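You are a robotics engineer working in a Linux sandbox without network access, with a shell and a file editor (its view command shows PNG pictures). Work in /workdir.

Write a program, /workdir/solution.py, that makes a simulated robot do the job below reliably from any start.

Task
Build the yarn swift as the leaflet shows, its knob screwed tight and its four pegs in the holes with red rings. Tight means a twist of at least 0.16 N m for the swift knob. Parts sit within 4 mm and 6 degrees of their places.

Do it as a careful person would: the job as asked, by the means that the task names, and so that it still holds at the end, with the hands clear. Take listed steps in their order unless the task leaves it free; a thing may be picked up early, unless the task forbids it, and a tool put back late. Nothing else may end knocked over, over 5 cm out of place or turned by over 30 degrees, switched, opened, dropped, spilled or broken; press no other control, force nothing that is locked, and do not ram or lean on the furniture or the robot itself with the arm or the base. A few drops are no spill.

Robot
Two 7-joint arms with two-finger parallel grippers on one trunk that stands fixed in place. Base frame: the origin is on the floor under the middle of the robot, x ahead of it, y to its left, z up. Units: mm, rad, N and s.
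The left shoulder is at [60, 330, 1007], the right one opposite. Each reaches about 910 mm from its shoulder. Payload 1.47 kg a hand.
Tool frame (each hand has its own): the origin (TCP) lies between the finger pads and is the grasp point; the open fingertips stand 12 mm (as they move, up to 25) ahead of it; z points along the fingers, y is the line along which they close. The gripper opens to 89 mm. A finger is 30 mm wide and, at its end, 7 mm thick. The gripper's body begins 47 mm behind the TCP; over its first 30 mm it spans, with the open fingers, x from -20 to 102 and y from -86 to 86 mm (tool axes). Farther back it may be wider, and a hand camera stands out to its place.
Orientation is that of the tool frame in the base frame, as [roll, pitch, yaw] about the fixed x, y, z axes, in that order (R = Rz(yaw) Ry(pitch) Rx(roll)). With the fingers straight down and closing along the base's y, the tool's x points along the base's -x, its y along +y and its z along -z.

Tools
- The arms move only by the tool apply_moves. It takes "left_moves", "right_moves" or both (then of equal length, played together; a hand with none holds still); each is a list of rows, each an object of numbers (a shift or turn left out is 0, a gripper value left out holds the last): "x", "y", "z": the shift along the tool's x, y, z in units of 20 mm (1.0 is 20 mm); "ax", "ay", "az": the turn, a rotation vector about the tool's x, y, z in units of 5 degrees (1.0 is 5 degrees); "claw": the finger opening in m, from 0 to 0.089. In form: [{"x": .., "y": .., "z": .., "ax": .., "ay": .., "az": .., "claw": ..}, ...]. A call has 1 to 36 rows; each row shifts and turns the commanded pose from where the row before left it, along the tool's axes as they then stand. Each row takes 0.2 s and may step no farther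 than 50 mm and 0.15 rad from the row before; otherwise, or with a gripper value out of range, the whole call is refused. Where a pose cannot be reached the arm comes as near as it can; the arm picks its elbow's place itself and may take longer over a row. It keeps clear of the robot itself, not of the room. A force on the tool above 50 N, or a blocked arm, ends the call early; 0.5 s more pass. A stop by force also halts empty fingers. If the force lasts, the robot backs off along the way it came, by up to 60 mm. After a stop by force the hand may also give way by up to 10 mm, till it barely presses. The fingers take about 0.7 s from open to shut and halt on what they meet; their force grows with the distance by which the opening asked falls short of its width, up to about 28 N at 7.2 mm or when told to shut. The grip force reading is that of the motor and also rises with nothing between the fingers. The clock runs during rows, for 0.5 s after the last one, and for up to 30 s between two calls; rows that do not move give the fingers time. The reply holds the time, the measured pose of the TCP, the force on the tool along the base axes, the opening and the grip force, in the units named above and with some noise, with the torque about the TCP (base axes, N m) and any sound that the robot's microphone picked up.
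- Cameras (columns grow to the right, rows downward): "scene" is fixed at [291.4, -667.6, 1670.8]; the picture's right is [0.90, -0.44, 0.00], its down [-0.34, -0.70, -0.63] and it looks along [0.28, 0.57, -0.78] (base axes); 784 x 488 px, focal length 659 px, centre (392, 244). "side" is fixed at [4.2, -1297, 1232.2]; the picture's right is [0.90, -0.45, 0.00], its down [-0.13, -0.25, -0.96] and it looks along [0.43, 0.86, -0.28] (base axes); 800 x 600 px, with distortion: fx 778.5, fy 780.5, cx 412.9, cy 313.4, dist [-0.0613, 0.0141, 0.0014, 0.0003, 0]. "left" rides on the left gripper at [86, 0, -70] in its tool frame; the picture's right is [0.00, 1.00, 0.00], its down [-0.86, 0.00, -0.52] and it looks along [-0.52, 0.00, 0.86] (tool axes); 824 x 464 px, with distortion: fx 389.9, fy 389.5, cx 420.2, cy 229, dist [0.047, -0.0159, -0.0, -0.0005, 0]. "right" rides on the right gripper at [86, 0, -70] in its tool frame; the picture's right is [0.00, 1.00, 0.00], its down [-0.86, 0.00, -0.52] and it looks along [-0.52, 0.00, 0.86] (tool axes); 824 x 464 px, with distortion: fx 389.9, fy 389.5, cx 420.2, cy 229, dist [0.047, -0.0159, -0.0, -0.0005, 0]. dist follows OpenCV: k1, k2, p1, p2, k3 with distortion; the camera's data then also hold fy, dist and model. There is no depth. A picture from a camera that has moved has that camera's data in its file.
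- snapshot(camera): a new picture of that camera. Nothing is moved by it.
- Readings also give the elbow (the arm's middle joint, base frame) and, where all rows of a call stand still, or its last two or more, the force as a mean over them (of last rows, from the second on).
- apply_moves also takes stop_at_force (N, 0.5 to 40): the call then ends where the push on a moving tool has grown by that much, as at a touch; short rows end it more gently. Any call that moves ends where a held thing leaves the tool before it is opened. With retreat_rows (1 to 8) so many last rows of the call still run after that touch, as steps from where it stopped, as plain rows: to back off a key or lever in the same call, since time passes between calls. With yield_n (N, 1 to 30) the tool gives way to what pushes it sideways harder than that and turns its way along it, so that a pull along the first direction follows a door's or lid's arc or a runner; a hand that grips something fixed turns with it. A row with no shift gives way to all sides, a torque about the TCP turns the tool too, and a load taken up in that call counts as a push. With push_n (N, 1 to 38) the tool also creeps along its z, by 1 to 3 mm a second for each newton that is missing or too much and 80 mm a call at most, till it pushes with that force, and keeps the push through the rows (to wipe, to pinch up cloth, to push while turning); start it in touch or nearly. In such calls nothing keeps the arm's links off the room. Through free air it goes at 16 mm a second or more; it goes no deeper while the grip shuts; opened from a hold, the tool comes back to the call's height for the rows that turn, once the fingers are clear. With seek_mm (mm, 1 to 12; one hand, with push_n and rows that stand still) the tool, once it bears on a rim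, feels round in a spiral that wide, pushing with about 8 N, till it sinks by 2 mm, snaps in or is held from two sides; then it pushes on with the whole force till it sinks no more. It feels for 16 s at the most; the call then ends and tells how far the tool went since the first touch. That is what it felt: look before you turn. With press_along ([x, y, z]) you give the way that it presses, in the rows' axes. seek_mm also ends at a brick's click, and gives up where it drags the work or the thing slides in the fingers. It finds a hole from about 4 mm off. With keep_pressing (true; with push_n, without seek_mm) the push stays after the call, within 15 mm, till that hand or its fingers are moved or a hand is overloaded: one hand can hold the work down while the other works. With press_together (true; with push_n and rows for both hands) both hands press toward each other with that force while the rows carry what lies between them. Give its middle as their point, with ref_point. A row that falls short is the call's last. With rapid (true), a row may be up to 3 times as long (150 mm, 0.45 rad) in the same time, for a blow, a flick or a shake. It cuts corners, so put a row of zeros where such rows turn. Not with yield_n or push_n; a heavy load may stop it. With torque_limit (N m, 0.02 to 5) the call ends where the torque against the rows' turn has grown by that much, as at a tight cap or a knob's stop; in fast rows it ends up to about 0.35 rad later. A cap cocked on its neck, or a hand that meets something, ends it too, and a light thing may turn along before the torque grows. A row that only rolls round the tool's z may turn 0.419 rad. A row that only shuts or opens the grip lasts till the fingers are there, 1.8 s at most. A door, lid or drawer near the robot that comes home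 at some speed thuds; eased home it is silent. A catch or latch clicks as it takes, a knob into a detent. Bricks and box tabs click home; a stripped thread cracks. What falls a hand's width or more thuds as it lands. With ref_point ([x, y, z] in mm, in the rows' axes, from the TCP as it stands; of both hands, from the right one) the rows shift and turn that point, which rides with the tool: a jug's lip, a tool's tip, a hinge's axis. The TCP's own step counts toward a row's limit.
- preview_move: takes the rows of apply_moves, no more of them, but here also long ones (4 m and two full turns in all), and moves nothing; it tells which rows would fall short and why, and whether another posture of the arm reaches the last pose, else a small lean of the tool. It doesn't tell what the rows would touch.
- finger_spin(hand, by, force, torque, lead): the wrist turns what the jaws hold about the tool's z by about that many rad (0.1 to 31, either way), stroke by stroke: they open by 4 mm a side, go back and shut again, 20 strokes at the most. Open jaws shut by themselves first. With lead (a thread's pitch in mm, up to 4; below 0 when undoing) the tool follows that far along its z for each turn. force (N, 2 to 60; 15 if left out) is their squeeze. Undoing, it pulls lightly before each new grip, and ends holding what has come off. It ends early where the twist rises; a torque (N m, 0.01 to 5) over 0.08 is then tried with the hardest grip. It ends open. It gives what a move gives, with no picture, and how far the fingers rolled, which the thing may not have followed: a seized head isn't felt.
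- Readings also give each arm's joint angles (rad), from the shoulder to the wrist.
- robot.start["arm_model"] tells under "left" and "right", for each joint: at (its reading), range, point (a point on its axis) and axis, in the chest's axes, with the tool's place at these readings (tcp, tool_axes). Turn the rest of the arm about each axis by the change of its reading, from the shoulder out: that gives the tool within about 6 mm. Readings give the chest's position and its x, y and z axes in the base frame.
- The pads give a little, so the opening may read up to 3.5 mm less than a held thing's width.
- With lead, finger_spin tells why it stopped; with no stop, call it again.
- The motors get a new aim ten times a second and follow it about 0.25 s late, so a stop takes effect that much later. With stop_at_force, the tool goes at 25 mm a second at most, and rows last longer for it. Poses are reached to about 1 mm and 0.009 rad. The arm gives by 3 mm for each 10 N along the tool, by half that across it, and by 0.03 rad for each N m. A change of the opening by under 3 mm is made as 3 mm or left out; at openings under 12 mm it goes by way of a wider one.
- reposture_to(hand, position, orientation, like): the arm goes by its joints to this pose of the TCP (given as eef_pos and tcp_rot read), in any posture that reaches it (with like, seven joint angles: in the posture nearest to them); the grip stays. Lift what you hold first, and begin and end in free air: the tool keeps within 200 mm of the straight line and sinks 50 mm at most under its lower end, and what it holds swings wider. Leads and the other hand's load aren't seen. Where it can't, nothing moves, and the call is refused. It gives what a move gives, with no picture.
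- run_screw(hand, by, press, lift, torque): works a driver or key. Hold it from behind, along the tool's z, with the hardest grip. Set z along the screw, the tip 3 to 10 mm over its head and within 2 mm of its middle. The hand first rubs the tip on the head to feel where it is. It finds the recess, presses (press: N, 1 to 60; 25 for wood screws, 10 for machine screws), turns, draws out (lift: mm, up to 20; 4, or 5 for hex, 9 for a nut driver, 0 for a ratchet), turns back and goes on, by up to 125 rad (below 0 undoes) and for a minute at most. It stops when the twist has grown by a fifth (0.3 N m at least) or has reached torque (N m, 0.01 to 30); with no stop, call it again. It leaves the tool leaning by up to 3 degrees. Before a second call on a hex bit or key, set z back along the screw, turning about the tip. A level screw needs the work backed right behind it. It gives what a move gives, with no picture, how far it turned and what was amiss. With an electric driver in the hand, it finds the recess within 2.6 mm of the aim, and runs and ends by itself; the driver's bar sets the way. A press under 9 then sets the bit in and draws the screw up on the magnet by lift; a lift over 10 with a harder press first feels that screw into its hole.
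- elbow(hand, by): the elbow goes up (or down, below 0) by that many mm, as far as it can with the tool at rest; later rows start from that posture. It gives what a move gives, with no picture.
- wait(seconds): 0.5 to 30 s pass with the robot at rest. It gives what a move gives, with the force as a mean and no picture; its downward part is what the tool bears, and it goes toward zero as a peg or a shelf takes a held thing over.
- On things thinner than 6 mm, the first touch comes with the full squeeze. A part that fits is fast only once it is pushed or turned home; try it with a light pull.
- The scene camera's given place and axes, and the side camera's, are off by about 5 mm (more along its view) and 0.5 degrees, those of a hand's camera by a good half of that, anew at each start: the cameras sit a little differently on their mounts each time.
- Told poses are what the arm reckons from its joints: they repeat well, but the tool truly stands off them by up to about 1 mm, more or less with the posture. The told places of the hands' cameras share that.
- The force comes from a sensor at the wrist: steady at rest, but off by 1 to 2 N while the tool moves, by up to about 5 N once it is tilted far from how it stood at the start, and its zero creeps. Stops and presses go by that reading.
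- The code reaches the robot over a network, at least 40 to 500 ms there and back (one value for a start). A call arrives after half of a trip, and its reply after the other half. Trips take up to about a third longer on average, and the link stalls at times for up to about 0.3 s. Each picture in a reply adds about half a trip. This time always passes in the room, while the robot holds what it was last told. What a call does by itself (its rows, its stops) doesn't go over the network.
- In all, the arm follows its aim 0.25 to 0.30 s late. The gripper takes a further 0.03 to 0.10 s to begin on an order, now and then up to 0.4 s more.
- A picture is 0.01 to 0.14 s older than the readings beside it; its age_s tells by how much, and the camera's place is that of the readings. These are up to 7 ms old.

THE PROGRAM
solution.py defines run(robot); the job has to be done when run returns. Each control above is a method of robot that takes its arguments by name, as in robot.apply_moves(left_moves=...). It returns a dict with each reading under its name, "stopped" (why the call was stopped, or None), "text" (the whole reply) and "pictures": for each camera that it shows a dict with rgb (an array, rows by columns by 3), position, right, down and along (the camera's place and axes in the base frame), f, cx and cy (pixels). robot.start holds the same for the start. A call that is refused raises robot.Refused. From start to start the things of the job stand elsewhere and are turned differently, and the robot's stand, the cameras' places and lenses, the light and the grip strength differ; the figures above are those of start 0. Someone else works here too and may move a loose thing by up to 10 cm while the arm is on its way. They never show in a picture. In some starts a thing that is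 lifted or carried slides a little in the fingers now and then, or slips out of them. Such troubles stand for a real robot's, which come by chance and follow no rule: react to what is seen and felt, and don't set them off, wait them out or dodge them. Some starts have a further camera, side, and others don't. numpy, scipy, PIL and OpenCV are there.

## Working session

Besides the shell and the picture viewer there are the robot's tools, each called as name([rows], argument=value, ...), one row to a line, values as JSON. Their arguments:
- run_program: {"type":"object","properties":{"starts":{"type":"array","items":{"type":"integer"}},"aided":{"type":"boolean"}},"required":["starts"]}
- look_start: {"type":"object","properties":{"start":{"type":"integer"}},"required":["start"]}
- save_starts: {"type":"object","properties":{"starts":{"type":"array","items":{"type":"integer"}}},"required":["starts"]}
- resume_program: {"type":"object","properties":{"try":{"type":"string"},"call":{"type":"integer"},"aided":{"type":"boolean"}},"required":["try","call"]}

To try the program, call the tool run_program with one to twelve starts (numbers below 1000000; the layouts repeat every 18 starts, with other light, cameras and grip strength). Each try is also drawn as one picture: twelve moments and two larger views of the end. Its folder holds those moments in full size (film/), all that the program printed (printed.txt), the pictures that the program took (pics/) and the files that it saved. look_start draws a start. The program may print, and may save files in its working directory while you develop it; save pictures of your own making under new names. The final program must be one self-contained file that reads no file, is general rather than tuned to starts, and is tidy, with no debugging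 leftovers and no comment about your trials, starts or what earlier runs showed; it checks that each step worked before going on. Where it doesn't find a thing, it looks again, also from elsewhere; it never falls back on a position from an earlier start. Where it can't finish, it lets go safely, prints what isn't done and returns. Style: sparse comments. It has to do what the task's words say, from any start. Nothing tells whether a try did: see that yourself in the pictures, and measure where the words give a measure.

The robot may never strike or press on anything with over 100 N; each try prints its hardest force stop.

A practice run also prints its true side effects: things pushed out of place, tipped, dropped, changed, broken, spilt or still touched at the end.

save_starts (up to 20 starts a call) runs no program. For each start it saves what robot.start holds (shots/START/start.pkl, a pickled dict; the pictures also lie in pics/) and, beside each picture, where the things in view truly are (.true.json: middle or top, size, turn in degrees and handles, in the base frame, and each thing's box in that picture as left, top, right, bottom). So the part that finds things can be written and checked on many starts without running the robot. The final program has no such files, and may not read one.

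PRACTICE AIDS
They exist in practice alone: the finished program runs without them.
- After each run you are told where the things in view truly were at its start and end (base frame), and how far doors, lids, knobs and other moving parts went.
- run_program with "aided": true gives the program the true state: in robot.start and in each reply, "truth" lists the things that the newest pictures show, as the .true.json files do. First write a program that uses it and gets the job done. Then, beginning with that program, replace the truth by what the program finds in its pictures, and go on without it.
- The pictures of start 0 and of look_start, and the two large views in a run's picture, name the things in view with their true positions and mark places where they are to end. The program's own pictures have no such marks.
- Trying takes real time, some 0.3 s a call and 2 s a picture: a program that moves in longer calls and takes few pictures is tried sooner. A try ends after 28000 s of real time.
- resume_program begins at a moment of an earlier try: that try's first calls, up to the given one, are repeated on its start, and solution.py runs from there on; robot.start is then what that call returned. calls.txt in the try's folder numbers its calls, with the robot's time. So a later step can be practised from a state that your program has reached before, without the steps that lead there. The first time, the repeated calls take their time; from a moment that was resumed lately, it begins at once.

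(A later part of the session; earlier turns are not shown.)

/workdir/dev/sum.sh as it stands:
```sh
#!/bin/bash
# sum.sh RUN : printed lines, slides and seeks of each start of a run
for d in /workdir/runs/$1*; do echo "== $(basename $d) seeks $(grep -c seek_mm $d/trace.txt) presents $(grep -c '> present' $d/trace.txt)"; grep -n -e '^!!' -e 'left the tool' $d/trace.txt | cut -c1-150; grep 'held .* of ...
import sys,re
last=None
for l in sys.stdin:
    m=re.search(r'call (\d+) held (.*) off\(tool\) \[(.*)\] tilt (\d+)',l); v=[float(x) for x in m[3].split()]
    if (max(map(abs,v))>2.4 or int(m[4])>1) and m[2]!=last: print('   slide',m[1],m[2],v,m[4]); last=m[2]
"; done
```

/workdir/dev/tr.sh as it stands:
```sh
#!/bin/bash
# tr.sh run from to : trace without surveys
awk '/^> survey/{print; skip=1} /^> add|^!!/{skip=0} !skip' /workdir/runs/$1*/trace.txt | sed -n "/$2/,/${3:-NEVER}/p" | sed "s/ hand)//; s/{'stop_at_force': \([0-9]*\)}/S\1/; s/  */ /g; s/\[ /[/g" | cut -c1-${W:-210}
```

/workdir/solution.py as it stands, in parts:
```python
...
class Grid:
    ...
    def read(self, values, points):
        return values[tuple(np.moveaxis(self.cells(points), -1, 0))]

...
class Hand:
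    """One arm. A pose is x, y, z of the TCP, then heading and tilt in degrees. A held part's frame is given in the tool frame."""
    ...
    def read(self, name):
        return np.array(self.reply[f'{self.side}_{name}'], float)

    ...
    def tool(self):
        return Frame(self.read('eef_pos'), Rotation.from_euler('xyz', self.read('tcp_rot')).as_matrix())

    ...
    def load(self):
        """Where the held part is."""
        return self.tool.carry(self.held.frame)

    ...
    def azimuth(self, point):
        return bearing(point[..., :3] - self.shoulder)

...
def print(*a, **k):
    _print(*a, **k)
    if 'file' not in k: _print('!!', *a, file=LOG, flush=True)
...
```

```bash
cd /workdir; dev/sum.sh 027; W=220 dev/tr.sh 027_start41 'add upper' 'survey' | tail -14;  W=150 dev/tr.sh 027_start41 'survey' 'add knob' | sed -n '/Trouble/,$p' | head -32;  W=150 dev/tr.sh 027_start40 'add peg' | grep -B8 '!!'
```

```text
== 027_start40 seeks 1 presents 8
319:!! The peg is not seen in its seat.
== 027_start41 seeks 1 presents 9
122:  #94 177s r [ 578.8 -313.1  836.7] F [ 0.  -0.5  0.2] op 0.0  row 4 (right hand): the held thing left the tool 
123:!! Trouble: the upper arm is not in the fingers.
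   slide 74 lower swift arm [-0.3, 0.1, 3.9] 2
== 027_start42 seeks 2 presents 8
220:!! The peg is not seen in its seat.
 #261 603s l [524.8 47.2 858.8] F [-0.1 0.4 0.6] op 15.6 S6 
 #262 604s l [524.7 47. 858.1] F [0.1 0.3 0.7] op 15.6 
 #263 605s l [525. 47. 857.4] F [0.1 0.3 1.3] op 15.6 
 #264 606s l [525. 47. 857.4] F [0.1 0.2 1.3] op 15.6 
 #265 608s l [525.2 46.3 857.4] F [0.2 0. 0.5] op 15.6 
 #266 610s l [526.2 45.9 843. ] F [-0.1 0.3 2.5] op 15.6 S4 
 #267 611s l [525.7 46.6 844.9] F [0.5 -0.4 0.2] op 15.6 
> let_go left peg (after call 267)
 #268 612s l [525.7 46.6 844.8] F [0.2 0.1 -0.3] op 32.6 
 #269 614s l [524.7 46.4 914.8] F [-0.3 0.1 -0.2] op 32.6 
 pic 43 call 271 
 fit lower arm 1 [591. -55. 767.4] 124.3 moved [0.2 0.3 0.8] lean 0.0 104/143
 fit peg 1 [525.6 41.2 772.6] 124.3 moved [-0.6 -0.1 -0. ] lean 0.0 92/133
 #272 620s l [399. 481. 1038.7] F [-0.3 0.4 -0.2] op 32.6 
!! Trouble: the upper arm is not in the fingers.
> survey (after call 94)
> add upper arm (after call 115)
> pick right (after call 115)
 #116 221s r [581.8 -331.3 828.7] F [0.4 0.2 -0. ] op 42.2 
 pic 26 call 118 
 fit upper arm 1 [615.5 -326.8 720.6] 9.6 moved [-0.2 -0.5 -0.8] lean 0.0 185/188
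 #119 224s r [581.7 -331.5 788.1] F [0.1 0.3 0.2] op 42.2 
 #120 225s r [582.1 -332.6 788. ] F [-0.1 0.3 0.3] op 42.2 
 #121 230s r [581.9 -332.8 748.2] F [-0.2 0.1 0.2] op 42.2 S6 
 #122 231s r [581.9 -332.8 748.3] F [-0.3 0.2 0.5] op 27.9 
 #123 233s r [581.4 -332.7 778. ] F [-0.2 0.2 -0.9] op 27.9 
> present right (after call 123)
 #124 237s r [564.2 -72.9 850.9] F [-0.2 -0.3 -0.5] op 27.9 
 pic 27 call 126 held upper swift arm off(tool) [0.2 0. 0. ] tilt 0
 fit upper arm 1 [592.5 -54.7 821.4] 34.8 moved [0.2 -0.9 0.4] lean 0.3 55/72
 fit upper arm 1 [592.5 -54.7 821.5] 34.8 moved [0.2 -0.9 4.4] lean 0.2 58/71
 fit upper arm 1 [594.4 -53.4 821.8] 33.9 moved [2.6 -0.9 8.8] lean 5.9 42/93
 fit upper arm 1 [593.7 -53.3 818.6] 34.2 moved [2. -0.4 9.6] lean 4.4 18/95
 in hand [0.2 -0.9 0.4] [-0. 0.2 0. ]
 fit lower arm 1 [591.4 -54. 766.4] 124.8 moved [0. 0.2 -0.2] lean 0.0 188/198
 #127 240s r [562.4 -72.8 828. ] F [0. 0.1 -0.9] op 27.9 
 #128 245s r [562.6 -72.6 804.3] F [-0.3 -0.5 0.7] op 27.9 {'stop_at_force': 2.5} row 23 (right: FORCE 
 #129 246s r [562.7 -72.5 804.3] F [-0.1 -0.3 0.9] op 27.9 {'stop_at_force': 2.5} row 3 (right: FORCE 
 #130 250s r [563.2 -72.8 794.2] F [-0.6 0.1 1.1] op 27.9 {'push_n': 3, 'seek_mm': 2} row 3 (right: it sank and bears again, or is held from two sides
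 #131 252s r [563.3 -72.8 794.2] F [-0.3 -0.1 0.7] op 27.9 {'stop_at_force': 2.5} row 3 (right: FORCE 
 #132 253s r [563.3 -72.8 794.2] F [-0.6 -0.2 0.6] op 27.9 {'stop_at_force': 2.5} row 3 (right: FORCE 
> let_go right upper arm (after call 132)
 #133 254s r [563.3 -72.7 794.1] F [-0.3 -0.2 0.5] op 42.5 
 #134 256s r [563.8 -73.1 863.7] F [-0.3 0.2 0.5] op 42.5 
 pic 28 call 136 
 fit lower arm 1 [589.7 -55.1 764.8] -144.7 moved [2. -0. -1.8] lean 0.0 133/190
 #241 593s r [695.9 -4.7 845.5] F [-0.8 -0.8 1.4] op 16.0 S4 
 #242 595s r [695.7 -4. 848.6] F [-1.3 -1.2 -0.3] op 16.0 
> let_go right peg (after call 242)
 #243 596s r [695.7 -4. 848.6] F [-0.6 -0.6 -0.4] op 32.9 
 #244 598s r [695.8 -4.3 918.8] F [-0.4 -0.4 -0.3] op 32.9 
 pic 36 call 246 
 fit lower arm 1 [616.9 -94.1 767.2] 48.7 moved [-0.4 -0. 0. ] lean 0.0 115/154
 fit peg 1 [694.6 -5.7 773.2] 48.7 moved [0.7 -0.1 -0. ] lean 0.0 67/127
!! The peg is not seen in its seat.
```

run_program(starts=[43,44,45,46,47,48,49,50,51,52,53,54], aided=true)

```text
start 43: the program ran to its end; ended at 612 s after 254 calls; force stops 0; side effects: none; picture: runs/028_start43/film.png
truly, at the start (base frame, mm): swift base middle [595.0, -78.0, 758.0], turned 178.0 degrees; bearing ring middle [488.0, 63.0, 728.0], turned 74.0 degrees; lower swift arm middle [554.0, 146.0, 730.0], turned -1.0 degrees; upper swift arm middle [415.0, -145.0, 730.0], turned -96.0 degrees; swift peg middle [591.0, 80.0, 783.0], turned -103.0 degrees; swift peg middle [653.0, 66.0, 783.0], turned -103.0 degrees; swift peg middle [615.0, -263.0, 783.0], turned -84.0 degrees; swift peg middle [679.0, -256.0, 783.0], turned -84.0 degrees; swift knob middle [596.0, -191.0, 729.0], turned 147.0 degrees; peg block middle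 [622.0, 73.0, 732.0], turned -103.0 degrees; peg block middle [647.0, -260.0, 732.0], turned -84.0 degrees; braiding stand leg middle [630.0, -521.0, 821.0], turned -90.0 degrees; braiding stand top middle [480.0, -555.0, 743.0], turned -90.0 degrees
truly, at the end (base frame, mm): swift base middle [595.0, -78.0, 758.0], turned 178.0 degrees; bearing ring middle [595.0, -78.0, 758.0], turned 38.0 degrees; lower swift arm middle [595.0, -78.0, 776.0], turned -47.0 degrees; upper swift arm middle [595.0, -78.0, 776.0], turned -137.0 degrees; swift peg middle [515.0, 8.0, 825.0], turned -117.0 degrees; swift peg middle [680.0, 2.0, 825.0], turned -104.0 degrees; swift peg middle [675.0, -163.0, 825.0], turned -77.0 degrees; swift peg middle [509.0, -157.0, 825.0], turned -71.0 degrees; swift knob middle [595.0, -78.0, 796.0], turned 121.0 degrees; braiding stand top middle [480.0, -555.0, 743.0], turned -90.0 degrees; braiding stand leg middle [630.0, -521.0, 821.0], turned -90.0 degrees; rest block middle [480.0, -555.0, 727.0], turned -90.0 degrees; braiding stand leg middle [630.0, -589.0, 821.0], turned -90.0 degrees; braiding stand leg middle [690.0, -521.0, 821.0], turned -90.0 degrees; braiding stand leg middle [690.0, -589.0, 821.0], turned -90.0 degrees; large counterweight middle [415.0, -730.0, 726.0], turned -90.0 degrees
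The peg is not seen in its seat.

start 44: the program ran to its end; ended at 609 s after 250 calls; force stops 0; side effects: none; picture: runs/028_start44/film.png
truly, at the start (base frame, mm): swift base middle [427.0, 6.0, 758.0], turned 179.0 degrees; bearing ring middle [453.0, -135.0, 728.0], turned -89.0 degrees; lower swift arm middle [598.0, 152.0, 730.0], turned 0.0 degrees; upper swift arm middle [524.0, -347.0, 730.0], turned 157.0 degrees; swift peg middle [563.0, -66.0, 783.0], turned -58.0 degrees; swift peg middle [617.0, -32.0, 783.0], turned -58.0 degrees; swift peg middle [458.0, -200.0, 783.0], turned -88.0 degrees; swift peg middle [522.0, -198.0, 783.0], turned -88.0 degrees; swift knob middle [639.0, -169.0, 729.0], turned -37.0 degrees; peg block middle [490.0, -199.0, 732.0], turned -88.0 degrees; peg block middle [590.0, -49.0, 732.0], turned -58.0 degrees; braiding stand leg middle [630.0, -521.0, 821.0], turned -90.0 degrees
truly, at the end (base frame, mm): swift base middle [427.0, 5.0, 758.0], turned 179.0 degrees; bearing ring middle [427.0, 5.0, 758.0], turned -133.0 degrees; lower swift arm middle [427.0, 5.0, 776.0], turned -59.0 degrees; upper swift arm middle [428.0, 6.0, 776.0], turned -149.0 degrees; swift peg middle [327.0, -55.0, 825.0], turned -26.0 degrees; swift peg middle [367.0, 105.0, 825.0], turned -71.0 degrees; swift peg middle [488.0, -95.0, 825.0], turned -77.0 degrees; swift peg middle [528.0, 66.0, 825.0], turned -61.0 degrees; swift knob middle [427.0, 5.0, 796.0], turned -5.0 degrees; braiding stand top middle [480.0, -555.0, 743.0], turned -90.0 degrees; braiding stand leg middle [630.0, -521.0, 821.0], turned -90.0 degrees; rest block middle [480.0, -555.0, 727.0], turned -90.0 degrees; braiding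 stand leg middle [630.0, -589.0, 821.0], turned -90.0 degrees; braiding stand leg middle [690.0, -521.0, 821.0], turned -90.0 degrees; braiding stand leg middle [690.0, -589.0, 821.0], turned -90.0 degrees; large counterweight middle [415.0, -730.0, 726.0], turned -90.0 degrees
The lower arm is not seen in its seat.
The peg is not seen in its seat.

start 45: the program ran to its end; ended at 622 s after 244 calls; force stops 0; side effects: none; picture: runs/028_start45/film.png
truly, at the start (base frame, mm): swift base middle [602.0, -63.0, 758.0], turned 156.0 degrees; bearing ring middle [528.0, 134.0, 728.0], turned 11.0 degrees; lower swift arm middle [589.0, 212.0, 730.0], turned 0.0 degrees; upper swift arm middle [577.0, -332.0, 730.0], turned 15.0 degrees; swift peg middle [620.0, 113.0, 783.0], turned -111.0 degrees; swift peg middle [680.0, 90.0, 783.0], turned -111.0 degrees; swift peg middle [582.0, -218.0, 783.0], turned -91.0 degrees; swift peg middle [646.0, -219.0, 783.0], turned -91.0 degrees; swift knob middle [456.0, -94.0, 729.0], turned 76.0 degrees; peg block middle [614.0, -219.0, 732.0], turned -91.0 degrees; braiding stand leg middle [630.0, -471.0, 821.0], turned -90.0 degrees; braiding stand leg middle [690.0, -471.0, 821.0], turned -90.0 degrees; braiding stand leg middle [630.0, -539.0, 821.0], turned -90.0 degrees; braiding stand leg middle [690.0, -539.0, 821.0], turned -90.0 degrees; braiding stand top middle [480.0, -505.0, 743.0], turned -90.0 degrees; leg block middle [660.0, -505.0, 733.0], turned -90.0 degrees
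truly, at the end (base frame, mm): swift base middle [603.0, -63.0, 758.0], turned 155.0 degrees; bearing ring middle [602.0, -63.0, 758.0], turned -8.0 degrees; lower swift arm middle [603.0, -63.0, 776.0], turned -50.0 degrees; upper swift arm middle [603.0, -63.0, 776.0], turned 40.0 degrees; swift peg middle [692.0, 12.0, 825.0], turned -115.0 degrees; swift peg middle [527.0, 26.0, 825.0], turned -113.0 degrees; swift peg middle [513.0, -139.0, 825.0], turned -83.0 degrees; swift peg middle [678.0, -152.0, 825.0], turned -106.0 degrees; swift knob middle [603.0, -63.0, 796.0], turned 94.0 degrees; braiding stand top middle [480.0, -505.0, 743.0], turned -90.0 degrees; braiding stand leg middle [630.0, -471.0, 821.0], turned -90.0 degrees; braiding stand leg middle [630.0, -539.0, 821.0], turned -90.0 degrees; rest block middle [480.0, -505.0, 727.0], turned -90.0 degrees; braiding stand leg middle [690.0, -471.0, 821.0], turned -90.0 degrees; braiding stand leg middle [690.0, -539.0, 821.0], turned -90.0 degrees; large counterweight middle [415.0, -680.0, 726.0], turned -90.0 degrees

start 46: the program ran to its end; ended at 630 s after 250 calls; force stops 0; side effects: none; picture: runs/028_start46/film.png
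truly, at the start (base frame, mm): swift base middle [674.0, -105.0, 758.0], turned 133.0 degrees; bearing ring middle [494.0, -62.0, 728.0], turned 142.0 degrees; lower swift arm middle [597.0, 143.0, 730.0], turned -3.0 degrees; upper swift arm middle [619.0, -400.0, 730.0], turned -9.0 degrees; swift peg middle [533.0, 53.0, 783.0], turned -74.0 degrees; swift peg middle [595.0, 70.0, 783.0], turned -74.0 degrees; swift peg middle [605.0, -281.0, 783.0], turned -84.0 degrees; swift peg middle [668.0, -274.0, 783.0], turned -84.0 degrees; swift knob middle [487.0, -202.0, 729.0], turned 165.0 degrees; peg block middle [564.0, 62.0, 732.0], turned -74.0 degrees; peg block middle [637.0, -278.0, 732.0], turned -84.0 degrees; braiding stand leg middle [680.0, -521.0, 821.0], turned -90.0 degrees; braiding stand top middle [530.0, -555.0, 743.0], turned -90.0 degrees; rest block middle [530.0, -555.0, 727.0], turned -90.0 degrees; braiding stand leg middle [740.0, -521.0, 821.0], turned -90.0 degrees; braiding stand leg middle [680.0, -589.0, 821.0], turned -90.0 degrees
truly, at the end (base frame, mm): swift base middle [675.0, -105.0, 758.0], turned 133.0 degrees; bearing ring middle [675.0, -105.0, 758.0], turned 140.0 degrees; lower swift arm middle [675.0, -105.0, 776.0], turned 44.0 degrees; upper swift arm middle [675.0, -105.0, 776.0], turned -46.0 degrees; swift peg middle [756.0, -190.0, 825.0], turned -170.0 degrees; swift peg middle [594.0, -21.0, 825.0], turned -72.0 degrees; swift peg middle [760.0, -25.0, 825.0], turned -86.0 degrees; swift peg middle [590.0, -186.0, 825.0], turned -80.0 degrees; swift knob middle [675.0, -105.0, 796.0], turned 172.0 degrees; braiding stand top middle [530.0, -555.0, 743.0], turned -90.0 degrees; rest block middle [530.0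, -555.0, 727.0], turned -90.0 degrees; braiding stand leg middle [680.0, -521.0, 821.0], turned -90.0 degrees; braiding stand leg middle [680.0, -589.0, 821.0], turned -90.0 degrees; braiding stand leg middle [740.0, -521.0, 821.0], turned -90.0 degrees; large counterweight middle [465.0, -730.0, 726.0], turned -90.0 degrees; braiding stand leg middle [740.0, -589.0, 821.0], turned -90.0 degrees

start 47: the program ran to its end; ended at 565 s after 247 calls; force stops 0; side effects: none; picture: runs/028_start47/film.png
truly, at the start (base frame, mm): swift base middle [548.0, -60.0, 758.0], turned -87.0 degrees; bearing ring middle [583.0, 198.0, 728.0], turned -33.0 degrees; lower swift arm middle [661.0, 18.0, 730.0], turned 89.0 degrees; upper swift arm middle [554.0, -301.0, 730.0], turned -169.0 degrees; swift peg middle [470.0, 90.0, 783.0], turned -74.0 degrees; swift peg middle [532.0, 108.0, 783.0], turned -74.0 degrees; swift peg middle [547.0, -205.0, 783.0], turned -91.0 degrees; swift peg middle [611.0, -206.0, 783.0], turned -91.0 degrees; swift knob middle [389.0, 59.0, 729.0], turned 27.0 degrees; braiding stand leg middle [630.0, -471.0, 821.0], turned -90.0 degrees; peg block middle [579.0, -205.0, 732.0], turned -91.0 degrees; peg block middle [501.0, 99.0, 732.0], turned -74.0 degrees; braiding stand leg middle [690.0, -471.0, 821.0], turned -90.0 degrees; braiding stand leg middle [630.0, -539.0, 821.0], turned -90.0 degrees; braiding stand top middle [480.0, -505.0, 743.0], turned -90.0 degrees; rest block middle [480.0, -505.0, 727.0], turned -90.0 degrees
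truly, at the end (base frame, mm): swift base middle [548.0, -60.0, 758.0], turned -87.0 degrees; bearing ring middle [548.0, -60.0, 758.0], turned -87.0 degrees; lower swift arm middle [548.0, -60.0, 776.0], turned 159.0 degrees; upper swift arm middle [548.0, -59.0, 776.0], turned -112.0 degrees; swift peg middle [439.0, -17.0, 825.0], turned -71.0 degrees; swift peg middle [505.0, -168.0, 825.0], turned -146.0 degrees; swift peg middle [591.0, 49.0, 825.0], turned -34.0 degrees; swift peg middle [657.0, -102.0, 825.0], turned -78.0 degrees; swift knob middle [548.0, -60.0, 796.0], turned 33.0 degrees; braiding stand top middle [480.0, -505.0, 743.0], turned -90.0 degrees; braiding stand leg middle [630.0, -471.0, 821.0], turned -90.0 degrees; braiding stand leg middle [630.0, -539.0, 821.0], turned -90.0 degrees; rest block middle [480.0, -505.0, 727.0], turned -90.0 degrees; braiding stand leg middle [690.0, -471.0, 821.0], turned -90.0 degrees; braiding stand leg middle [690.0, -539.0, 821.0], turned -90.0 degrees; large counterweight middle [415.0, -680.0, 726.0], turned -90.0 degrees
The peg is not seen in its seat.

start 48: the program ran to its end; ended at 585 s after 252 calls; force stops 0; side effects: none; picture: runs/028_start48/film.png
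truly, at the start (base frame, mm): swift base middle [569.0, -80.0, 758.0], turned -75.0 degrees; bearing ring middle [401.0, -205.0, 728.0], turned -160.0 degrees; lower swift arm middle [535.0, 157.0, 730.0], turned -3.0 degrees; upper swift arm middle [577.0, -334.0, 730.0], turned 175.0 degrees; swift peg middle [617.0, 65.0, 783.0], turned -100.0 degrees; swift peg middle [680.0, 54.0, 783.0], turned -100.0 degrees; swift peg middle [522.0, -229.0, 783.0], turned -103.0 degrees; swift peg middle [584.0, -243.0, 783.0], turned -103.0 degrees; swift knob middle [430.0, 68.0, 729.0], turned 34.0 degrees; peg block middle [553.0, -236.0, 732.0], turned -103.0 degrees; braiding stand leg middle [630.0, -521.0, 821.0], turned -90.0 degrees; braiding stand leg middle [690.0, -521.0, 821.0], turned -90.0 degrees; peg block middle [648.0, 59.0, 732.0], turned -100.0 degrees; braiding stand leg middle [630.0, -589.0, 821.0], turned -90.0 degrees; braiding stand top middle [480.0, -555.0, 743.0], turned -90.0 degrees; braiding stand leg middle [690.0, -589.0, 821.0], turned -90.0 degrees
truly, at the end (base frame, mm): swift base middle [569.0, -79.0, 758.0], turned -75.0 degrees; bearing ring middle [569.0, -79.0, 758.0], turned -141.0 degrees; lower swift arm middle [568.0, -79.0, 776.0], turned -64.0 degrees; upper swift arm middle [569.0, -79.0, 776.0], turned -154.0 degrees; swift peg middle [464.0, -130.0, 825.0], turned -121.0 degrees; swift peg middle [518.0, 26.0, 825.0], turned -110.0 degrees; swift peg middle [619.0, -184.0, 825.0], turned -99.0 degrees; swift peg middle [674.0, -29.0, 825.0], turned -8.0 degrees; swift knob middle [569.0, -79.0, 796.0], turned 36.0 degrees; braiding stand top middle [480.0, -555.0, 743.0], turned -90.0 degrees; braiding stand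 leg middle [630.0, -521.0, 821.0], turned -90.0 degrees; rest block middle [480.0, -555.0, 727.0], turned -90.0 degrees; braiding stand leg middle [630.0, -589.0, 821.0], turned -90.0 degrees; braiding stand leg middle [690.0, -521.0, 821.0], turned -90.0 degrees; braiding stand leg middle [690.0, -589.0, 821.0], turned -90.0 degrees; large counterweight middle [415.0, -730.0, 726.0], turned -90.0 degrees

start 49: the program ran to its end; ended at 573 s after 237 calls; force stops 0; side effects: none; picture: runs/028_start49/film.png
truly, at the start (base frame, mm): swift base middle [570.0, 32.0, 758.0], turned -74.0 degrees; bearing ring middle [706.0, 91.0, 728.0], turned -126.0 degrees; lower swift arm middle [603.0, 293.0, 730.0], turned 0.0 degrees; upper swift arm middle [562.0, -235.0, 730.0], turned -179.0 degrees; swift peg middle [567.0, 221.0, 783.0], turned -113.0 degrees; swift peg middle [626.0, 197.0, 783.0], turned -113.0 degrees; swift peg middle [638.0, -111.0, 783.0], turned -92.0 degrees; swift peg middle [702.0, -113.0, 783.0], turned -92.0 degrees; swift knob middle [559.0, -107.0, 729.0], turned -2.0 degrees; peg block middle [596.0, 209.0, 732.0], turned -113.0 degrees; peg block middle [670.0, -112.0, 732.0], turned -92.0 degrees; braiding stand top middle [530.0, -405.0, 743.0], turned -90.0 degrees; braiding stand leg middle [680.0, -371.0, 821.0], turned -90.0 degrees; rest block middle [530.0, -405.0, 727.0], turned -90.0 degrees; braiding stand leg middle [740.0, -371.0, 821.0], turned -90.0 degrees; braiding stand leg middle [680.0, -439.0, 821.0], turned -90.0 degrees
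truly, at the end (base frame, mm): swift base middle [570.0, 32.0, 758.0], turned -74.0 degrees; bearing ring middle [570.0, 32.0, 758.0], turned -135.0 degrees; lower swift arm middle [570.0, 32.0, 776.0], turned -34.0 degrees; upper swift arm middle [571.0, 32.0, 776.0], turned -124.0 degrees; swift peg middle [505.0, -65.0, 825.0], turned -170.0 degrees; swift peg middle [636.0, 128.0, 825.0], turned -68.0 degrees; swift peg middle [667.0, -34.0, 825.0], turned -70.0 degrees; swift peg middle [473.0, 98.0, 825.0], turned 5.0 degrees; swift knob middle [570.0, 32.0, 796.0], turned -107.0 degrees; braiding stand top middle [530.0, -405.0, 743.0], turned -90.0 degrees; large counterweight middle [465.0, -580.0, 726.0], turned -90.0 degrees; rest block middle [530.0, -405.0, 727.0], turned -90.0 degrees; braiding stand leg middle [680.0, -439.0, 821.0], turned -90.0 degrees; braiding stand leg middle [680.0, -371.0, 821.0], turned -90.0 degrees; braiding stand leg middle [740.0, -371.0, 821.0], turned -90.0 degrees; leg block middle [710.0, -405.0, 733.0], turned -90.0 degrees

start 50: the program ran to its end; ended at 628 s after 278 calls; force stops 0; side effects: none; picture: runs/028_start50/film.png
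truly, at the start (base frame, mm): swift base middle [616.0, -87.0, 758.0], turned 70.0 degrees; bearing ring middle [487.0, -279.0, 728.0], turned -13.0 degrees; lower swift arm middle [633.0, 162.0, 730.0], turned -6.0 degrees; upper swift arm middle [592.0, -362.0, 730.0], turned -171.0 degrees; swift peg middle [660.0, 65.0, 783.0], turned -93.0 degrees; swift peg middle [724.0, 62.0, 783.0], turned -93.0 degrees; swift peg middle [616.0, -257.0, 783.0], turned -90.0 degrees; swift peg middle [680.0, -257.0, 783.0], turned -90.0 degrees; swift knob middle [473.0, -75.0, 729.0], turned -140.0 degrees; peg block middle [692.0, 63.0, 732.0], turned -93.0 degrees; peg block middle [648.0, -257.0, 732.0], turned -90.0 degrees; braiding stand leg middle [680.0, -521.0, 821.0], turned -90.0 degrees; braiding stand top middle [530.0, -555.0, 743.0], turned -90.0 degrees; rest block middle [530.0, -555.0, 727.0], turned -90.0 degrees
truly, at the end (base frame, mm): swift base middle [616.0, -87.0, 758.0], turned 68.0 degrees; bearing ring middle [616.0, -87.0, 758.0], turned 42.0 degrees; lower swift arm middle [616.0, -87.0, 776.0], turned -45.0 degrees; upper swift arm middle [616.0, -87.0, 776.0], turned -134.0 degrees; swift peg middle [532.0, -5.0, 825.0], turned -78.0 degrees; swift peg middle [698.0, -4.0, 825.0], turned -32.0 degrees; swift peg middle [699.0, -169.0, 825.0], turned -78.0 degrees; swift peg middle [534.0, -171.0, 825.0], turned -12.0 degrees; swift knob middle [616.0, -87.0, 796.0], turned -107.0 degrees; braiding stand top middle [530.0, -555.0, 743.0], turned -90.0 degrees; rest block middle [530.0, -555.0, 727.0], turned -90.0 degrees; braiding stand leg middle [680.0, -521.0, 821.0], turned -90.0 degrees; braiding stand leg middle [680.0, -589.0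, 821.0], turned -90.0 degrees; large counterweight middle [465.0, -730.0, 726.0], turned -90.0 degrees; braiding stand leg middle [740.0, -521.0, 821.0], turned -90.0 degrees; braiding stand leg middle [740.0, -589.0, 821.0], turned -90.0 degrees
Trouble: the left hand does not get through.

start 51: the program ran to its end; ended at 634 s after 268 calls; force stops 0; side effects: none; picture: runs/028_start51/film.png
truly, at the start (base frame, mm): swift base middle [554.0, -72.0, 758.0], turned 10.0 degrees; bearing ring middle [437.0, -267.0, 728.0], turned 168.0 degrees; lower swift arm middle [561.0, 207.0, 730.0], turned -4.0 degrees; upper swift arm middle [569.0, -357.0, 730.0], turned -169.0 degrees; swift peg middle [631.0, 93.0, 783.0], turned -80.0 degrees; swift peg middle [694.0, 104.0, 783.0], turned -80.0 degrees; swift peg middle [536.0, -241.0, 783.0], turned -76.0 degrees; swift peg middle [599.0, -226.0, 783.0], turned -76.0 degrees; swift knob middle [401.0, 17.0, 729.0], turned 53.0 degrees; peg block middle [568.0, -233.0, 732.0], turned -76.0 degrees; peg block middle [663.0, 99.0, 732.0], turned -80.0 degrees; braiding stand leg middle [630.0, -471.0, 821.0], turned -90.0 degrees; braiding stand top middle [480.0, -505.0, 743.0], turned -90.0 degrees; rest block middle [480.0, -505.0, 727.0], turned -90.0 degrees; braiding stand leg middle [690.0, -471.0, 821.0], turned -90.0 degrees
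truly, at the end (base frame, mm): swift base middle [554.0, -72.0, 758.0], turned 10.0 degrees; bearing ring middle [554.0, -73.0, 758.0], turned 82.0 degrees; lower swift arm middle [554.0, -72.0, 776.0], turned -50.0 degrees; upper swift arm middle [554.0, -73.0, 776.0], turned -140.0 degrees; swift peg middle [644.0, 3.0, 825.0], turned -84.0 degrees; swift peg middle [479.0, 18.0, 825.0], turned -97.0 degrees; swift peg middle [629.0, -162.0, 825.0], turned -82.0 degrees; swift peg middle [464.0, -147.0, 825.0], turned -62.0 degrees; swift knob middle [554.0, -72.0, 796.0], turned 46.0 degrees; braiding stand top middle [480.0, -505.0, 743.0], turned -90.0 degrees; braiding stand leg middle [630.0, -471.0, 821.0], turned -90.0 degrees; braiding stand leg middle [630.0, -539.0, 821.0], turned -90.0 degrees; rest block middle [480.0, -505.0, 727.0], turned -90.0 degrees; braiding stand leg middle [690.0, -471.0, 821.0], turned -90.0 degrees; braiding stand leg middle [690.0, -539.0, 821.0], turned -90.0 degrees; large counterweight middle [415.0, -680.0, 726.0], turned -90.0 degrees
Trouble: the bearing ring is not in the fingers.

start 52: the program ran to its end; ended at 700 s after 278 calls; force stops 0; side effects: none; picture: runs/028_start52/film.png
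truly, at the start (base frame, mm): swift base middle [683.0, -1.0, 758.0], turned -80.0 degrees; bearing ring middle [524.0, 52.0, 728.0], turned -162.0 degrees; lower swift arm middle [648.0, 243.0, 730.0], turned 1.0 degrees; upper swift arm middle [646.0, -290.0, 730.0], turned 2.0 degrees; swift peg middle [584.0, 169.0, 783.0], turned -113.0 degrees; swift peg middle [643.0, 144.0, 783.0], turned -113.0 degrees; swift peg middle [680.0, -174.0, 783.0], turned -93.0 degrees; swift peg middle [743.0, -178.0, 783.0], turned -93.0 degrees; swift knob middle [503.0, -154.0, 729.0], turned -45.0 degrees; peg block middle [613.0, 156.0, 732.0], turned -113.0 degrees; large counterweight middle [515.0, -630.0, 726.0], turned -90.0 degrees; braiding stand base middle [680.0, -675.0, 747.0], turned -90.0 degrees; braiding stand top middle [580.0, -455.0, 743.0], turned -90.0 degrees; rest block middle [580.0, -455.0, 727.0], turned -90.0 degrees; braiding stand leg middle [730.0, -489.0, 821.0], turned -90.0 degrees; braiding stand leg middle [730.0, -421.0, 821.0], turned -90.0 degrees
truly, at the end (base frame, mm): swift base middle [682.0, 0.0, 758.0], turned -80.0 degrees; bearing ring middle [682.0, 0.0, 758.0], turned -160.0 degrees; lower swift arm middle [682.0, 0.0, 776.0], turned -30.0 degrees; upper swift arm middle [682.0, 0.0, 776.0], turned 59.0 degrees; swift peg middle [581.0, 59.0, 825.0], turned -132.0 degrees; swift peg middle [741.0, 101.0, 825.0], turned -116.0 degrees; swift peg middle [622.0, -100.0, 825.0], turned -80.0 degrees; swift peg middle [783.0, -59.0, 825.0], turned -85.0 degrees; swift knob middle [682.0, 0.0, 796.0], turned -21.0 degrees; braiding stand top middle [580.0, -455.0, 743.0], turned -90.0 degrees; rest block middle [580.0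, -455.0, 727.0], turned -90.0 degrees; large counterweight middle [515.0, -630.0, 726.0], turned -90.0 degrees; braiding stand leg middle [730.0, -489.0, 821.0], turned -90.0 degrees; braiding stand leg middle [730.0, -421.0, 821.0], turned -90.0 degrees; braiding stand leg middle [790.0, -489.0, 821.0], turned -90.0 degrees
Trouble: the lower arm is not in the fingers.
The peg is not seen in its seat.

start 53: the program ran to its end; ended at 655 s after 246 calls; force stops 0; side effects: none; picture: runs/028_start53/film.png
truly, at the start (base frame, mm): swift base middle [419.0, -134.0, 758.0], turned 79.0 degrees; bearing ring middle [519.0, 0.0, 728.0], turned 80.0 degrees; lower swift arm middle [544.0, 148.0, 730.0], turned 6.0 degrees; upper swift arm middle [540.0, -334.0, 730.0], turned -3.0 degrees; swift peg middle [610.0, 62.0, 783.0], turned -94.0 degrees; swift peg middle [674.0, 57.0, 783.0], turned -94.0 degrees; swift peg middle [620.0, -271.0, 783.0], turned -86.0 degrees; swift peg middle [684.0, -266.0, 783.0], turned -86.0 degrees; swift knob middle [640.0, -431.0, 729.0], turned -120.0 degrees; peg block middle [642.0, 59.0, 732.0], turned -94.0 degrees; peg block middle [652.0, -268.0, 732.0], turned -86.0 degrees; braiding stand leg middle [630.0, -521.0, 821.0], turned -90.0 degrees; braiding stand top middle [480.0, -555.0, 743.0], turned -90.0 degrees; braiding stand leg middle [690.0, -521.0, 821.0], turned -90.0 degrees; rest block middle [480.0, -555.0, 727.0], turned -90.0 degrees; braiding stand leg middle [630.0, -589.0, 821.0], turned -90.0 degrees
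truly, at the end (base frame, mm): swift base middle [418.0, -132.0, 758.0], turned 79.0 degrees; bearing ring middle [418.0, -132.0, 758.0], turned 65.0 degrees; lower swift arm middle [418.0, -133.0, 776.0], turned -69.0 degrees; upper swift arm middle [418.0, -133.0, 776.0], turned 21.0 degrees; swift peg middle [309.0, -175.0, 825.0], turned -79.0 degrees; swift peg middle [527.0, -90.0, 825.0], turned -125.0 degrees; swift peg middle [459.0, -242.0, 825.0], turned -67.0 degrees; swift peg middle [377.0, -23.0, 825.0], turned -54.0 degrees; swift knob middle [418.0, -132.0, 796.0], turned -106.0 degrees; braiding stand top middle [480.0, -555.0, 743.0], turned -90.0 degrees; braiding stand leg middle [630.0, -521.0, 821.0], turned -90.0 degrees; rest block middle [480.0, -555.0, 727.0], turned -90.0 degrees; braiding stand leg middle [630.0, -589.0, 821.0], turned -90.0 degrees; braiding stand leg middle [690.0, -521.0, 821.0], turned -90.0 degrees; braiding stand leg middle [690.0, -589.0, 821.0], turned -90.0 degrees; large counterweight middle [415.0, -730.0, 726.0], turned -90.0 degrees

start 54: the program ran to its end; ended at 650 s after 251 calls; force stops 0; side effects: none; picture: runs/028_start54/film.png
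truly, at the start (base frame, mm): swift base middle [671.0, -42.0, 758.0], turned -115.0 degrees; bearing ring middle [459.0, -164.0, 728.0], turned 111.0 degrees; lower swift arm middle [602.0, 215.0, 730.0], turned -2.0 degrees; upper swift arm middle [631.0, -356.0, 730.0], turned -7.0 degrees; swift peg middle [649.0, 114.0, 783.0], turned -73.0 degrees; swift peg middle [711.0, 133.0, 783.0], turned -73.0 degrees; swift peg middle [642.0, -233.0, 783.0], turned -72.0 degrees; swift peg middle [703.0, -213.0, 783.0], turned -72.0 degrees; swift knob middle [539.0, -22.0, 729.0], turned 76.0 degrees; peg block middle [680.0, 123.0, 732.0], turned -73.0 degrees; peg block middle [672.0, -223.0, 732.0], turned -72.0 degrees; braiding stand leg middle [680.0, -471.0, 821.0], turned -90.0 degrees; braiding stand top middle [530.0, -505.0, 743.0], turned -90.0 degrees
truly, at the end (base frame, mm): swift base middle [671.0, -42.0, 758.0], turned -115.0 degrees; bearing ring middle [671.0, -43.0, 758.0], turned 114.0 degrees; lower swift arm middle [671.0, -42.0, 776.0], turned -52.0 degrees; upper swift arm middle [671.0, -43.0, 776.0], turned 38.0 degrees; swift peg middle [599.0, 50.0, 825.0], turned -84.0 degrees; swift peg middle [763.0, 30.0, 825.0], turned -80.0 degrees; swift peg middle [580.0, -115.0, 825.0], turned -63.0 degrees; swift peg middle [744.0, -134.0, 825.0], turned -39.0 degrees; swift knob middle [671.0, -42.0, 796.0], turned 73.0 degrees; braiding stand top middle [530.0, -505.0, 743.0], turned -90.0 degrees; rest block middle [530.0, -505.0, 727.0], turned -90.0 degrees; braiding stand leg middle [680.0, -471.0, 821.0], turned -90.0 degrees; braiding stand leg middle [680.0, -539.0, 821.0], turned -90.0 degrees; large counterweight middle [465.0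, -680.0, 726.0], turned -90.0 degrees; braiding stand leg middle [740.0, -471.0, 821.0], turned -90.0 degrees; braiding stand leg middle [740.0, -539.0, 821.0], turned -90.0 degrees
The peg is not seen in its seat.
```

```bash
cd /workdir; dev/sum.sh 028 | grep -v 'not seen in its seat'; W=250 dev/tr.sh 028_start50 'add' | grep -B6 '!!'; for s in 51 52; do W=150 dev/tr.sh 028_start$s 'add' | grep -B5 '!! Trouble'; done
```

```text
== 028_start43 seeks 1 presents 8
== 028_start44 seeks 1 presents 8
== 028_start45 seeks 2 presents 8
== 028_start46 seeks 1 presents 8
== 028_start47 seeks 0 presents 8
== 028_start48 seeks 0 presents 8
== 028_start49 seeks 0 presents 8
== 028_start50 seeks 1 presents 9
95:!! Trouble: the left hand does not get through.
   slide 79 lower swift arm [1.5, 0.2, 5.2] 18
== 028_start51 seeks 2 presents 8
57:!! Trouble: the bearing ring is not in the fingers.
== 028_start52 seeks 2 presents 9
95:  #76 151s l [620.5 207.3 881.7] F [-0.2  0.3  0.5] op 0.0  row 5 (left hand): the held thing left the tool 
96:!! Trouble: the lower arm is not in the fingers.
   slide 129 upper swift arm [-0.4, -0.5, 3.0] 2
== 028_start53 seeks 2 presents 8
== 028_start54 seeks 1 presents 8
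 #71 135s l [599.7 166.4 749.3] F [-0.3 0.1 0.6] op 27.9 
 #72 137s l [599.1 166.7 779.1] F [-0.2 0.1 -1.1] op 27.9 
> present left (after call 72)
 #73 140s l [593.9 -48.3 849.3] F [-0.7 -0.5 -1.2] op 27.9 left hand out of reach, approached as far as the arm can: row 13 (row 13: joint 1 at its end (1 is at the shoulder); short by 13.0 mm and 0.035 rad)
 #74 142s l [594.4 -47.8 849.6] F [-0.3 0. -0.9] op 27.9 left hand out of reach, approached as far as the arm can: row 3 (row 3: joint 1 at its end (1 is at the shoulder); short by 13.0 mm and 0.035 rad)
 #75 143s l [594.4 -47.8 849.5] F [-0.2 -0.1 -0.9] op 27.9 left hand out of reach, approached as far as the arm can: row 3 (row 3: joint 1 at its end (1 is at the shoulder); short by 13.0 mm and 0.035 rad)
!! Trouble: the left hand does not get through.
 pic 13 call 45 
 fit bearing ring 1 [437.8 -267.4 720.6] 0.0 moved [0.3 -0.4 0. ] lean 0.0 150/152
 #46 88s r [437.3 -267.4 788.1] F [0.3 -0.1 -0.3] op 56.0 
 #47 93s r [437.2 -267.3 748. ] F [-0. -0.1 0. ] op 56.0 S6 
 #48 94s r [437.2 -267.3 748.1] F [-0.1 -0.1 0. ] op 0.0 
!! Trouble: the bearing ring is not in the fingers.
 #73 145s l [613.4 244.5 749.7] F [-0.3 0.3 0.4] op 41.9 S6 
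 #74 147s l [613.4 244.6 749.8] F [-0.2 0.1 0.6] op 28.1 
 #75 149s l [613.3 244.7 779.6] F [-0.1 0.3 -0.7] op 28.1 
> present left (after call 75)
 #76 151s l [620.5 207.3 881.7] F [-0.2 0.3 0.5] op 0.0 row 5 (left: the held thing left the tool 
!! Trouble: the lower arm is not in the fingers.
```

```bash
cd /workdir; cat > dev/x7.py <<'E'

def run(robot):
    h=Hand(robot,'left')
    m=robot.start.get('arm_model')
    print(h.pose, h.azimuth(h.aim.origin), h.read('joint angles'), h.read('elbow'))
    for by in (30,30,-30,-30,-30,-30):
        h.reply=robot.elbow(hand='left',by=by); print(by,h.read('joint angles'), h.read('elbow'), h.tool.origin, h.reply['stopped'], [l[:200] for l in h.reply['text'].split('\n') if not l.startswith(('left_','right_','chest','t:'))])
E
cat src/[a-f]_*.py dev/xlib.py dev/x7.py > solution.py; python3 - <<'E'
import pickle,glob
s=pickle.load(open(sorted(glob.glob('/workdir/shots/*/start.pkl'))[0],'rb'))
for side in ('left','right'):
    m=s['arm_model'][side]
    print(side,[ (j['range']) for j in m['joints']] if 'joints' in m else m)
E
W=150 dev/tr.sh 028_start50 'add lower' 'add upper' | grep -e fit -e 'in hand' -e pic -e '>' | cut -c1-130
```

```text
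left {'at': [1.30167, -0.31364, -0.85486, 2.07415, -0.24487, 1.28491, -2.60054], 'range': [[-3.05433, 3.05433], [-2.02458, 2.05949], [-3.05433, 3.05433], [-0.05236, 3.15905], [-3.05433, 3.05433], [-1.65806, 3.10669], [-3.05433, 3.05433]], 'point': [[60.0, 330.0, 0.0], [60.0, 330.0, 0.0], [36.0, 417.1, 278.7], [82.9, 396.1, 289.3], [392.3, 231.8, 265.1], [392.3, 231.8, 265.1], [457.4, 192.6, 168.1]], 'axis': [[0.0, 0.0, -1.0], [0.964, 0.266, 0.0], [0.0821, -0.2974, -0.9512], [0.4418, 0.8664, -0.2328], [-0.8221, 0.4949, 0.2814], [0.5157, 0.8568, -0.0001], [-0.0005, 0.0004, 1.0]], 'slides': [False, False, False, False, False, False, False], 'tcp': [457.5, 192.5, 18.3], 'tool_axes': [[-1.0, 0.0008, -0.0005], [0.0008, 1.0, -0.0004], [0.0005, -0.0004, -1.0]]}
right {'at': [-0.91682, -0.27, 0.14486, 2.08776, 0.03927, 1.32069, 2.35393], 'range': [[-3.05433, 3.05433], [-2.02458, 2.05949], [-3.05433, 3.05433], [-0.05236, 3.15905], [-3.05433, 3.05433], [-1.65806, 3.10669], [-3.05433, 3.05433]], 'point': [[60.0, -330.0, 0.0], [60.0, -330.0, 0.0], [12.5, -268.0, 282.4], [48.9, -303.1, 296.2], [298.9, -549.6, 286.7], [298.9, -549.6, 286.7], [352.6, -603.4, 189.7]], 'axis': [[0.0, 0.0, 1.0], [0.7937, 0.6083, 0.0], [-0.1622, 0.2117, 0.9638], [0.7008, 0.7123, -0.0385], [0.6841, -0.6863, -0.247], [0.7082, 0.706, -0.0005], [0.0, -0.0007, -1.0]], 'slides': [False, False, False, False, False, False, False], 'tcp': [352.6, -603.5, 39.9], 'tool_axes': [[-1.0, -0.0007, 0.0], [-0.0007, 1.0, -0.0007], [0.0, -0.0007, -1.0]]}
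> add lower arm (after call 62)
> pick left (after call 62)
 pic 16 call 66 
 fit lower arm 1 [632.6 162.5 721.7] 174.0 moved [-0.3 -0.2 0.3] lean 0.0 191/192
> present left (after call 72)
> survey (after call 75)
> add lower arm (after call 96)
> present left (after call 96)
 pic 23 call 99 held lower swift arm off(tool) [-0.4 0.2 12.4] tilt 7
 fit lower arm 1 [612.7 -85.5 811.3] -50.2 moved [-2.4 -0.2 -11.1] lean 6.7 77/84
 fit lower arm 1 [612.7 -85.5 811.4] -50.2 moved [-2.3 -0.2 -7. ] lean 6.7 75/83
 fit lower arm 1 [612.7 -85.6 811.4] -50.2 moved [-2.3 -0.2 -3. ] lean 6.7 74/82
 fit lower arm 1 [612.7 -85.6 808.7] -50.6 moved [-2.3 -0.3 -1.7] lean 0.6 47/107
 in hand [-2.4 -0.2 -11.1] [0.1 6.7 -0. ]
 fit base 1 [614.5 -86.5 721.1] 40.0 moved [0.1 0.5 0. ] lean 0.0 70/70
> let_go left lower arm (after call 104)
 pic 24 call 108 
 fit lower arm 1 [615.3 -86.9 767.5] 129.8 moved [-0.7 -0.4 0.4] lean 0.0 188/200
 fit lower arm 1 [615.3 -86.9 767.5] 129.8 moved [-0. -0. 0.4] lean 0.0 188/200
> add upper arm (after call 108)
```

resume_program(try="028_start50", call=75, aided=true)

```text
start 50: the program ran to its end; ended at 148 s after 6 calls; force stops 0; side effects: swift lower is still touched; picture: runs/029_start50/film.png
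truly, at the start (base frame, mm): swift base middle [616.0, -87.0, 758.0], turned 70.0 degrees; bearing ring middle [487.0, -279.0, 728.0], turned -13.0 degrees; lower swift arm middle [633.0, 162.0, 730.0], turned -6.0 degrees; upper swift arm middle [592.0, -362.0, 730.0], turned -171.0 degrees; swift peg middle [660.0, 65.0, 783.0], turned -93.0 degrees; swift peg middle [724.0, 62.0, 783.0], turned -93.0 degrees; swift peg middle [616.0, -257.0, 783.0], turned -90.0 degrees; swift peg middle [680.0, -257.0, 783.0], turned -90.0 degrees; swift knob middle [473.0, -75.0, 729.0], turned -140.0 degrees; peg block middle [692.0, 63.0, 732.0], turned -93.0 degrees; peg block middle [648.0, -257.0, 732.0], turned -90.0 degrees; braiding stand leg middle [680.0, -521.0, 821.0], turned -90.0 degrees; braiding stand top middle [530.0, -555.0, 743.0], turned -90.0 degrees; rest block middle [530.0, -555.0, 727.0], turned -90.0 degrees
truly, at the end (base frame, mm): swift base middle [616.0, -87.0, 758.0], turned 70.0 degrees; bearing ring middle [616.0, -87.0, 758.0], turned 44.0 degrees; lower swift arm middle [618.0, -73.0, 827.0], turned -48.0 degrees; upper swift arm middle [592.0, -362.0, 730.0], turned -171.0 degrees; swift peg middle [660.0, 65.0, 783.0], turned -93.0 degrees; swift peg middle [724.0, 62.0, 783.0], turned -93.0 degrees; swift peg middle [616.0, -257.0, 783.0], turned -90.0 degrees; swift peg middle [680.0, -257.0, 783.0], turned -90.0 degrees; swift knob middle [473.0, -75.0, 729.0], turned -140.0 degrees; peg block middle [692.0, 63.0, 732.0], turned -93.0 degrees; peg block middle [648.0, -257.0, 732.0], turned -90.0 degrees; braiding stand top middle [530.0, -555.0, 743.0], turned -90.0 degrees; leaflet middle [904.0, -195.0, 853.0], turned -95.0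 degrees; rest block middle [530.0, -555.0, 727.0], turned -90.0 degrees; braiding stand leg middle [680.0, -521.0, 821.0], turned -90.0 degrees; braiding stand leg middle [680.0, -589.0, 821.0], turned -90.0 degrees
[594.5  -47.7  849.6  -47.5    0.23] -35.23947170241265 [ 3.06 -1.39 -1.57  1.22 -1.4   1.63  0.31] [ 351.   301.1 1060.8]
30 [ 3.06 -1.36 -1.6   1.22 -1.36  1.61  0.31] [ 350.1  299.9 1066. ] [594.5 -47.8 849.6] None ['left hand out of reach, approached as far as the arm can: row 1']
30 [ 3.06 -1.36 -1.6   1.22 -1.36  1.61  0.31] [ 350.1  299.9 1066. ] [594.5 -47.9 849.6] None ['left hand out of reach, approached as far as the arm can: row 1']
-30 [ 3.06 -1.39 -1.57  1.22 -1.4   1.63  0.31] [ 351.  300. 1061.] [594.5 -47.9 849.7] None ['left hand out of reach, approached as far as the arm can: row 1']
-30 [ 3.06 -1.39 -1.57  1.22 -1.4   1.63  0.31] [ 351.  300. 1061.] [594.5 -47.9 849.6] None ['left hand out of reach, approached as far as the arm can: row 1']
-30 [ 3.06 -1.39 -1.57  1.22 -1.4   1.63  0.31] [ 351.  300. 1061.] [594.5 -47.9 849.6] None ['left hand out of reach, approached as far as the arm can: row 1']
-30 [ 3.06 -1.39 -1.57  1.22 -1.4   1.63  0.31] [ 351.  300. 1061.] [594.5 -47.9 849.6] None ['left hand out of reach, approached as far as the arm can: row 1']
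```

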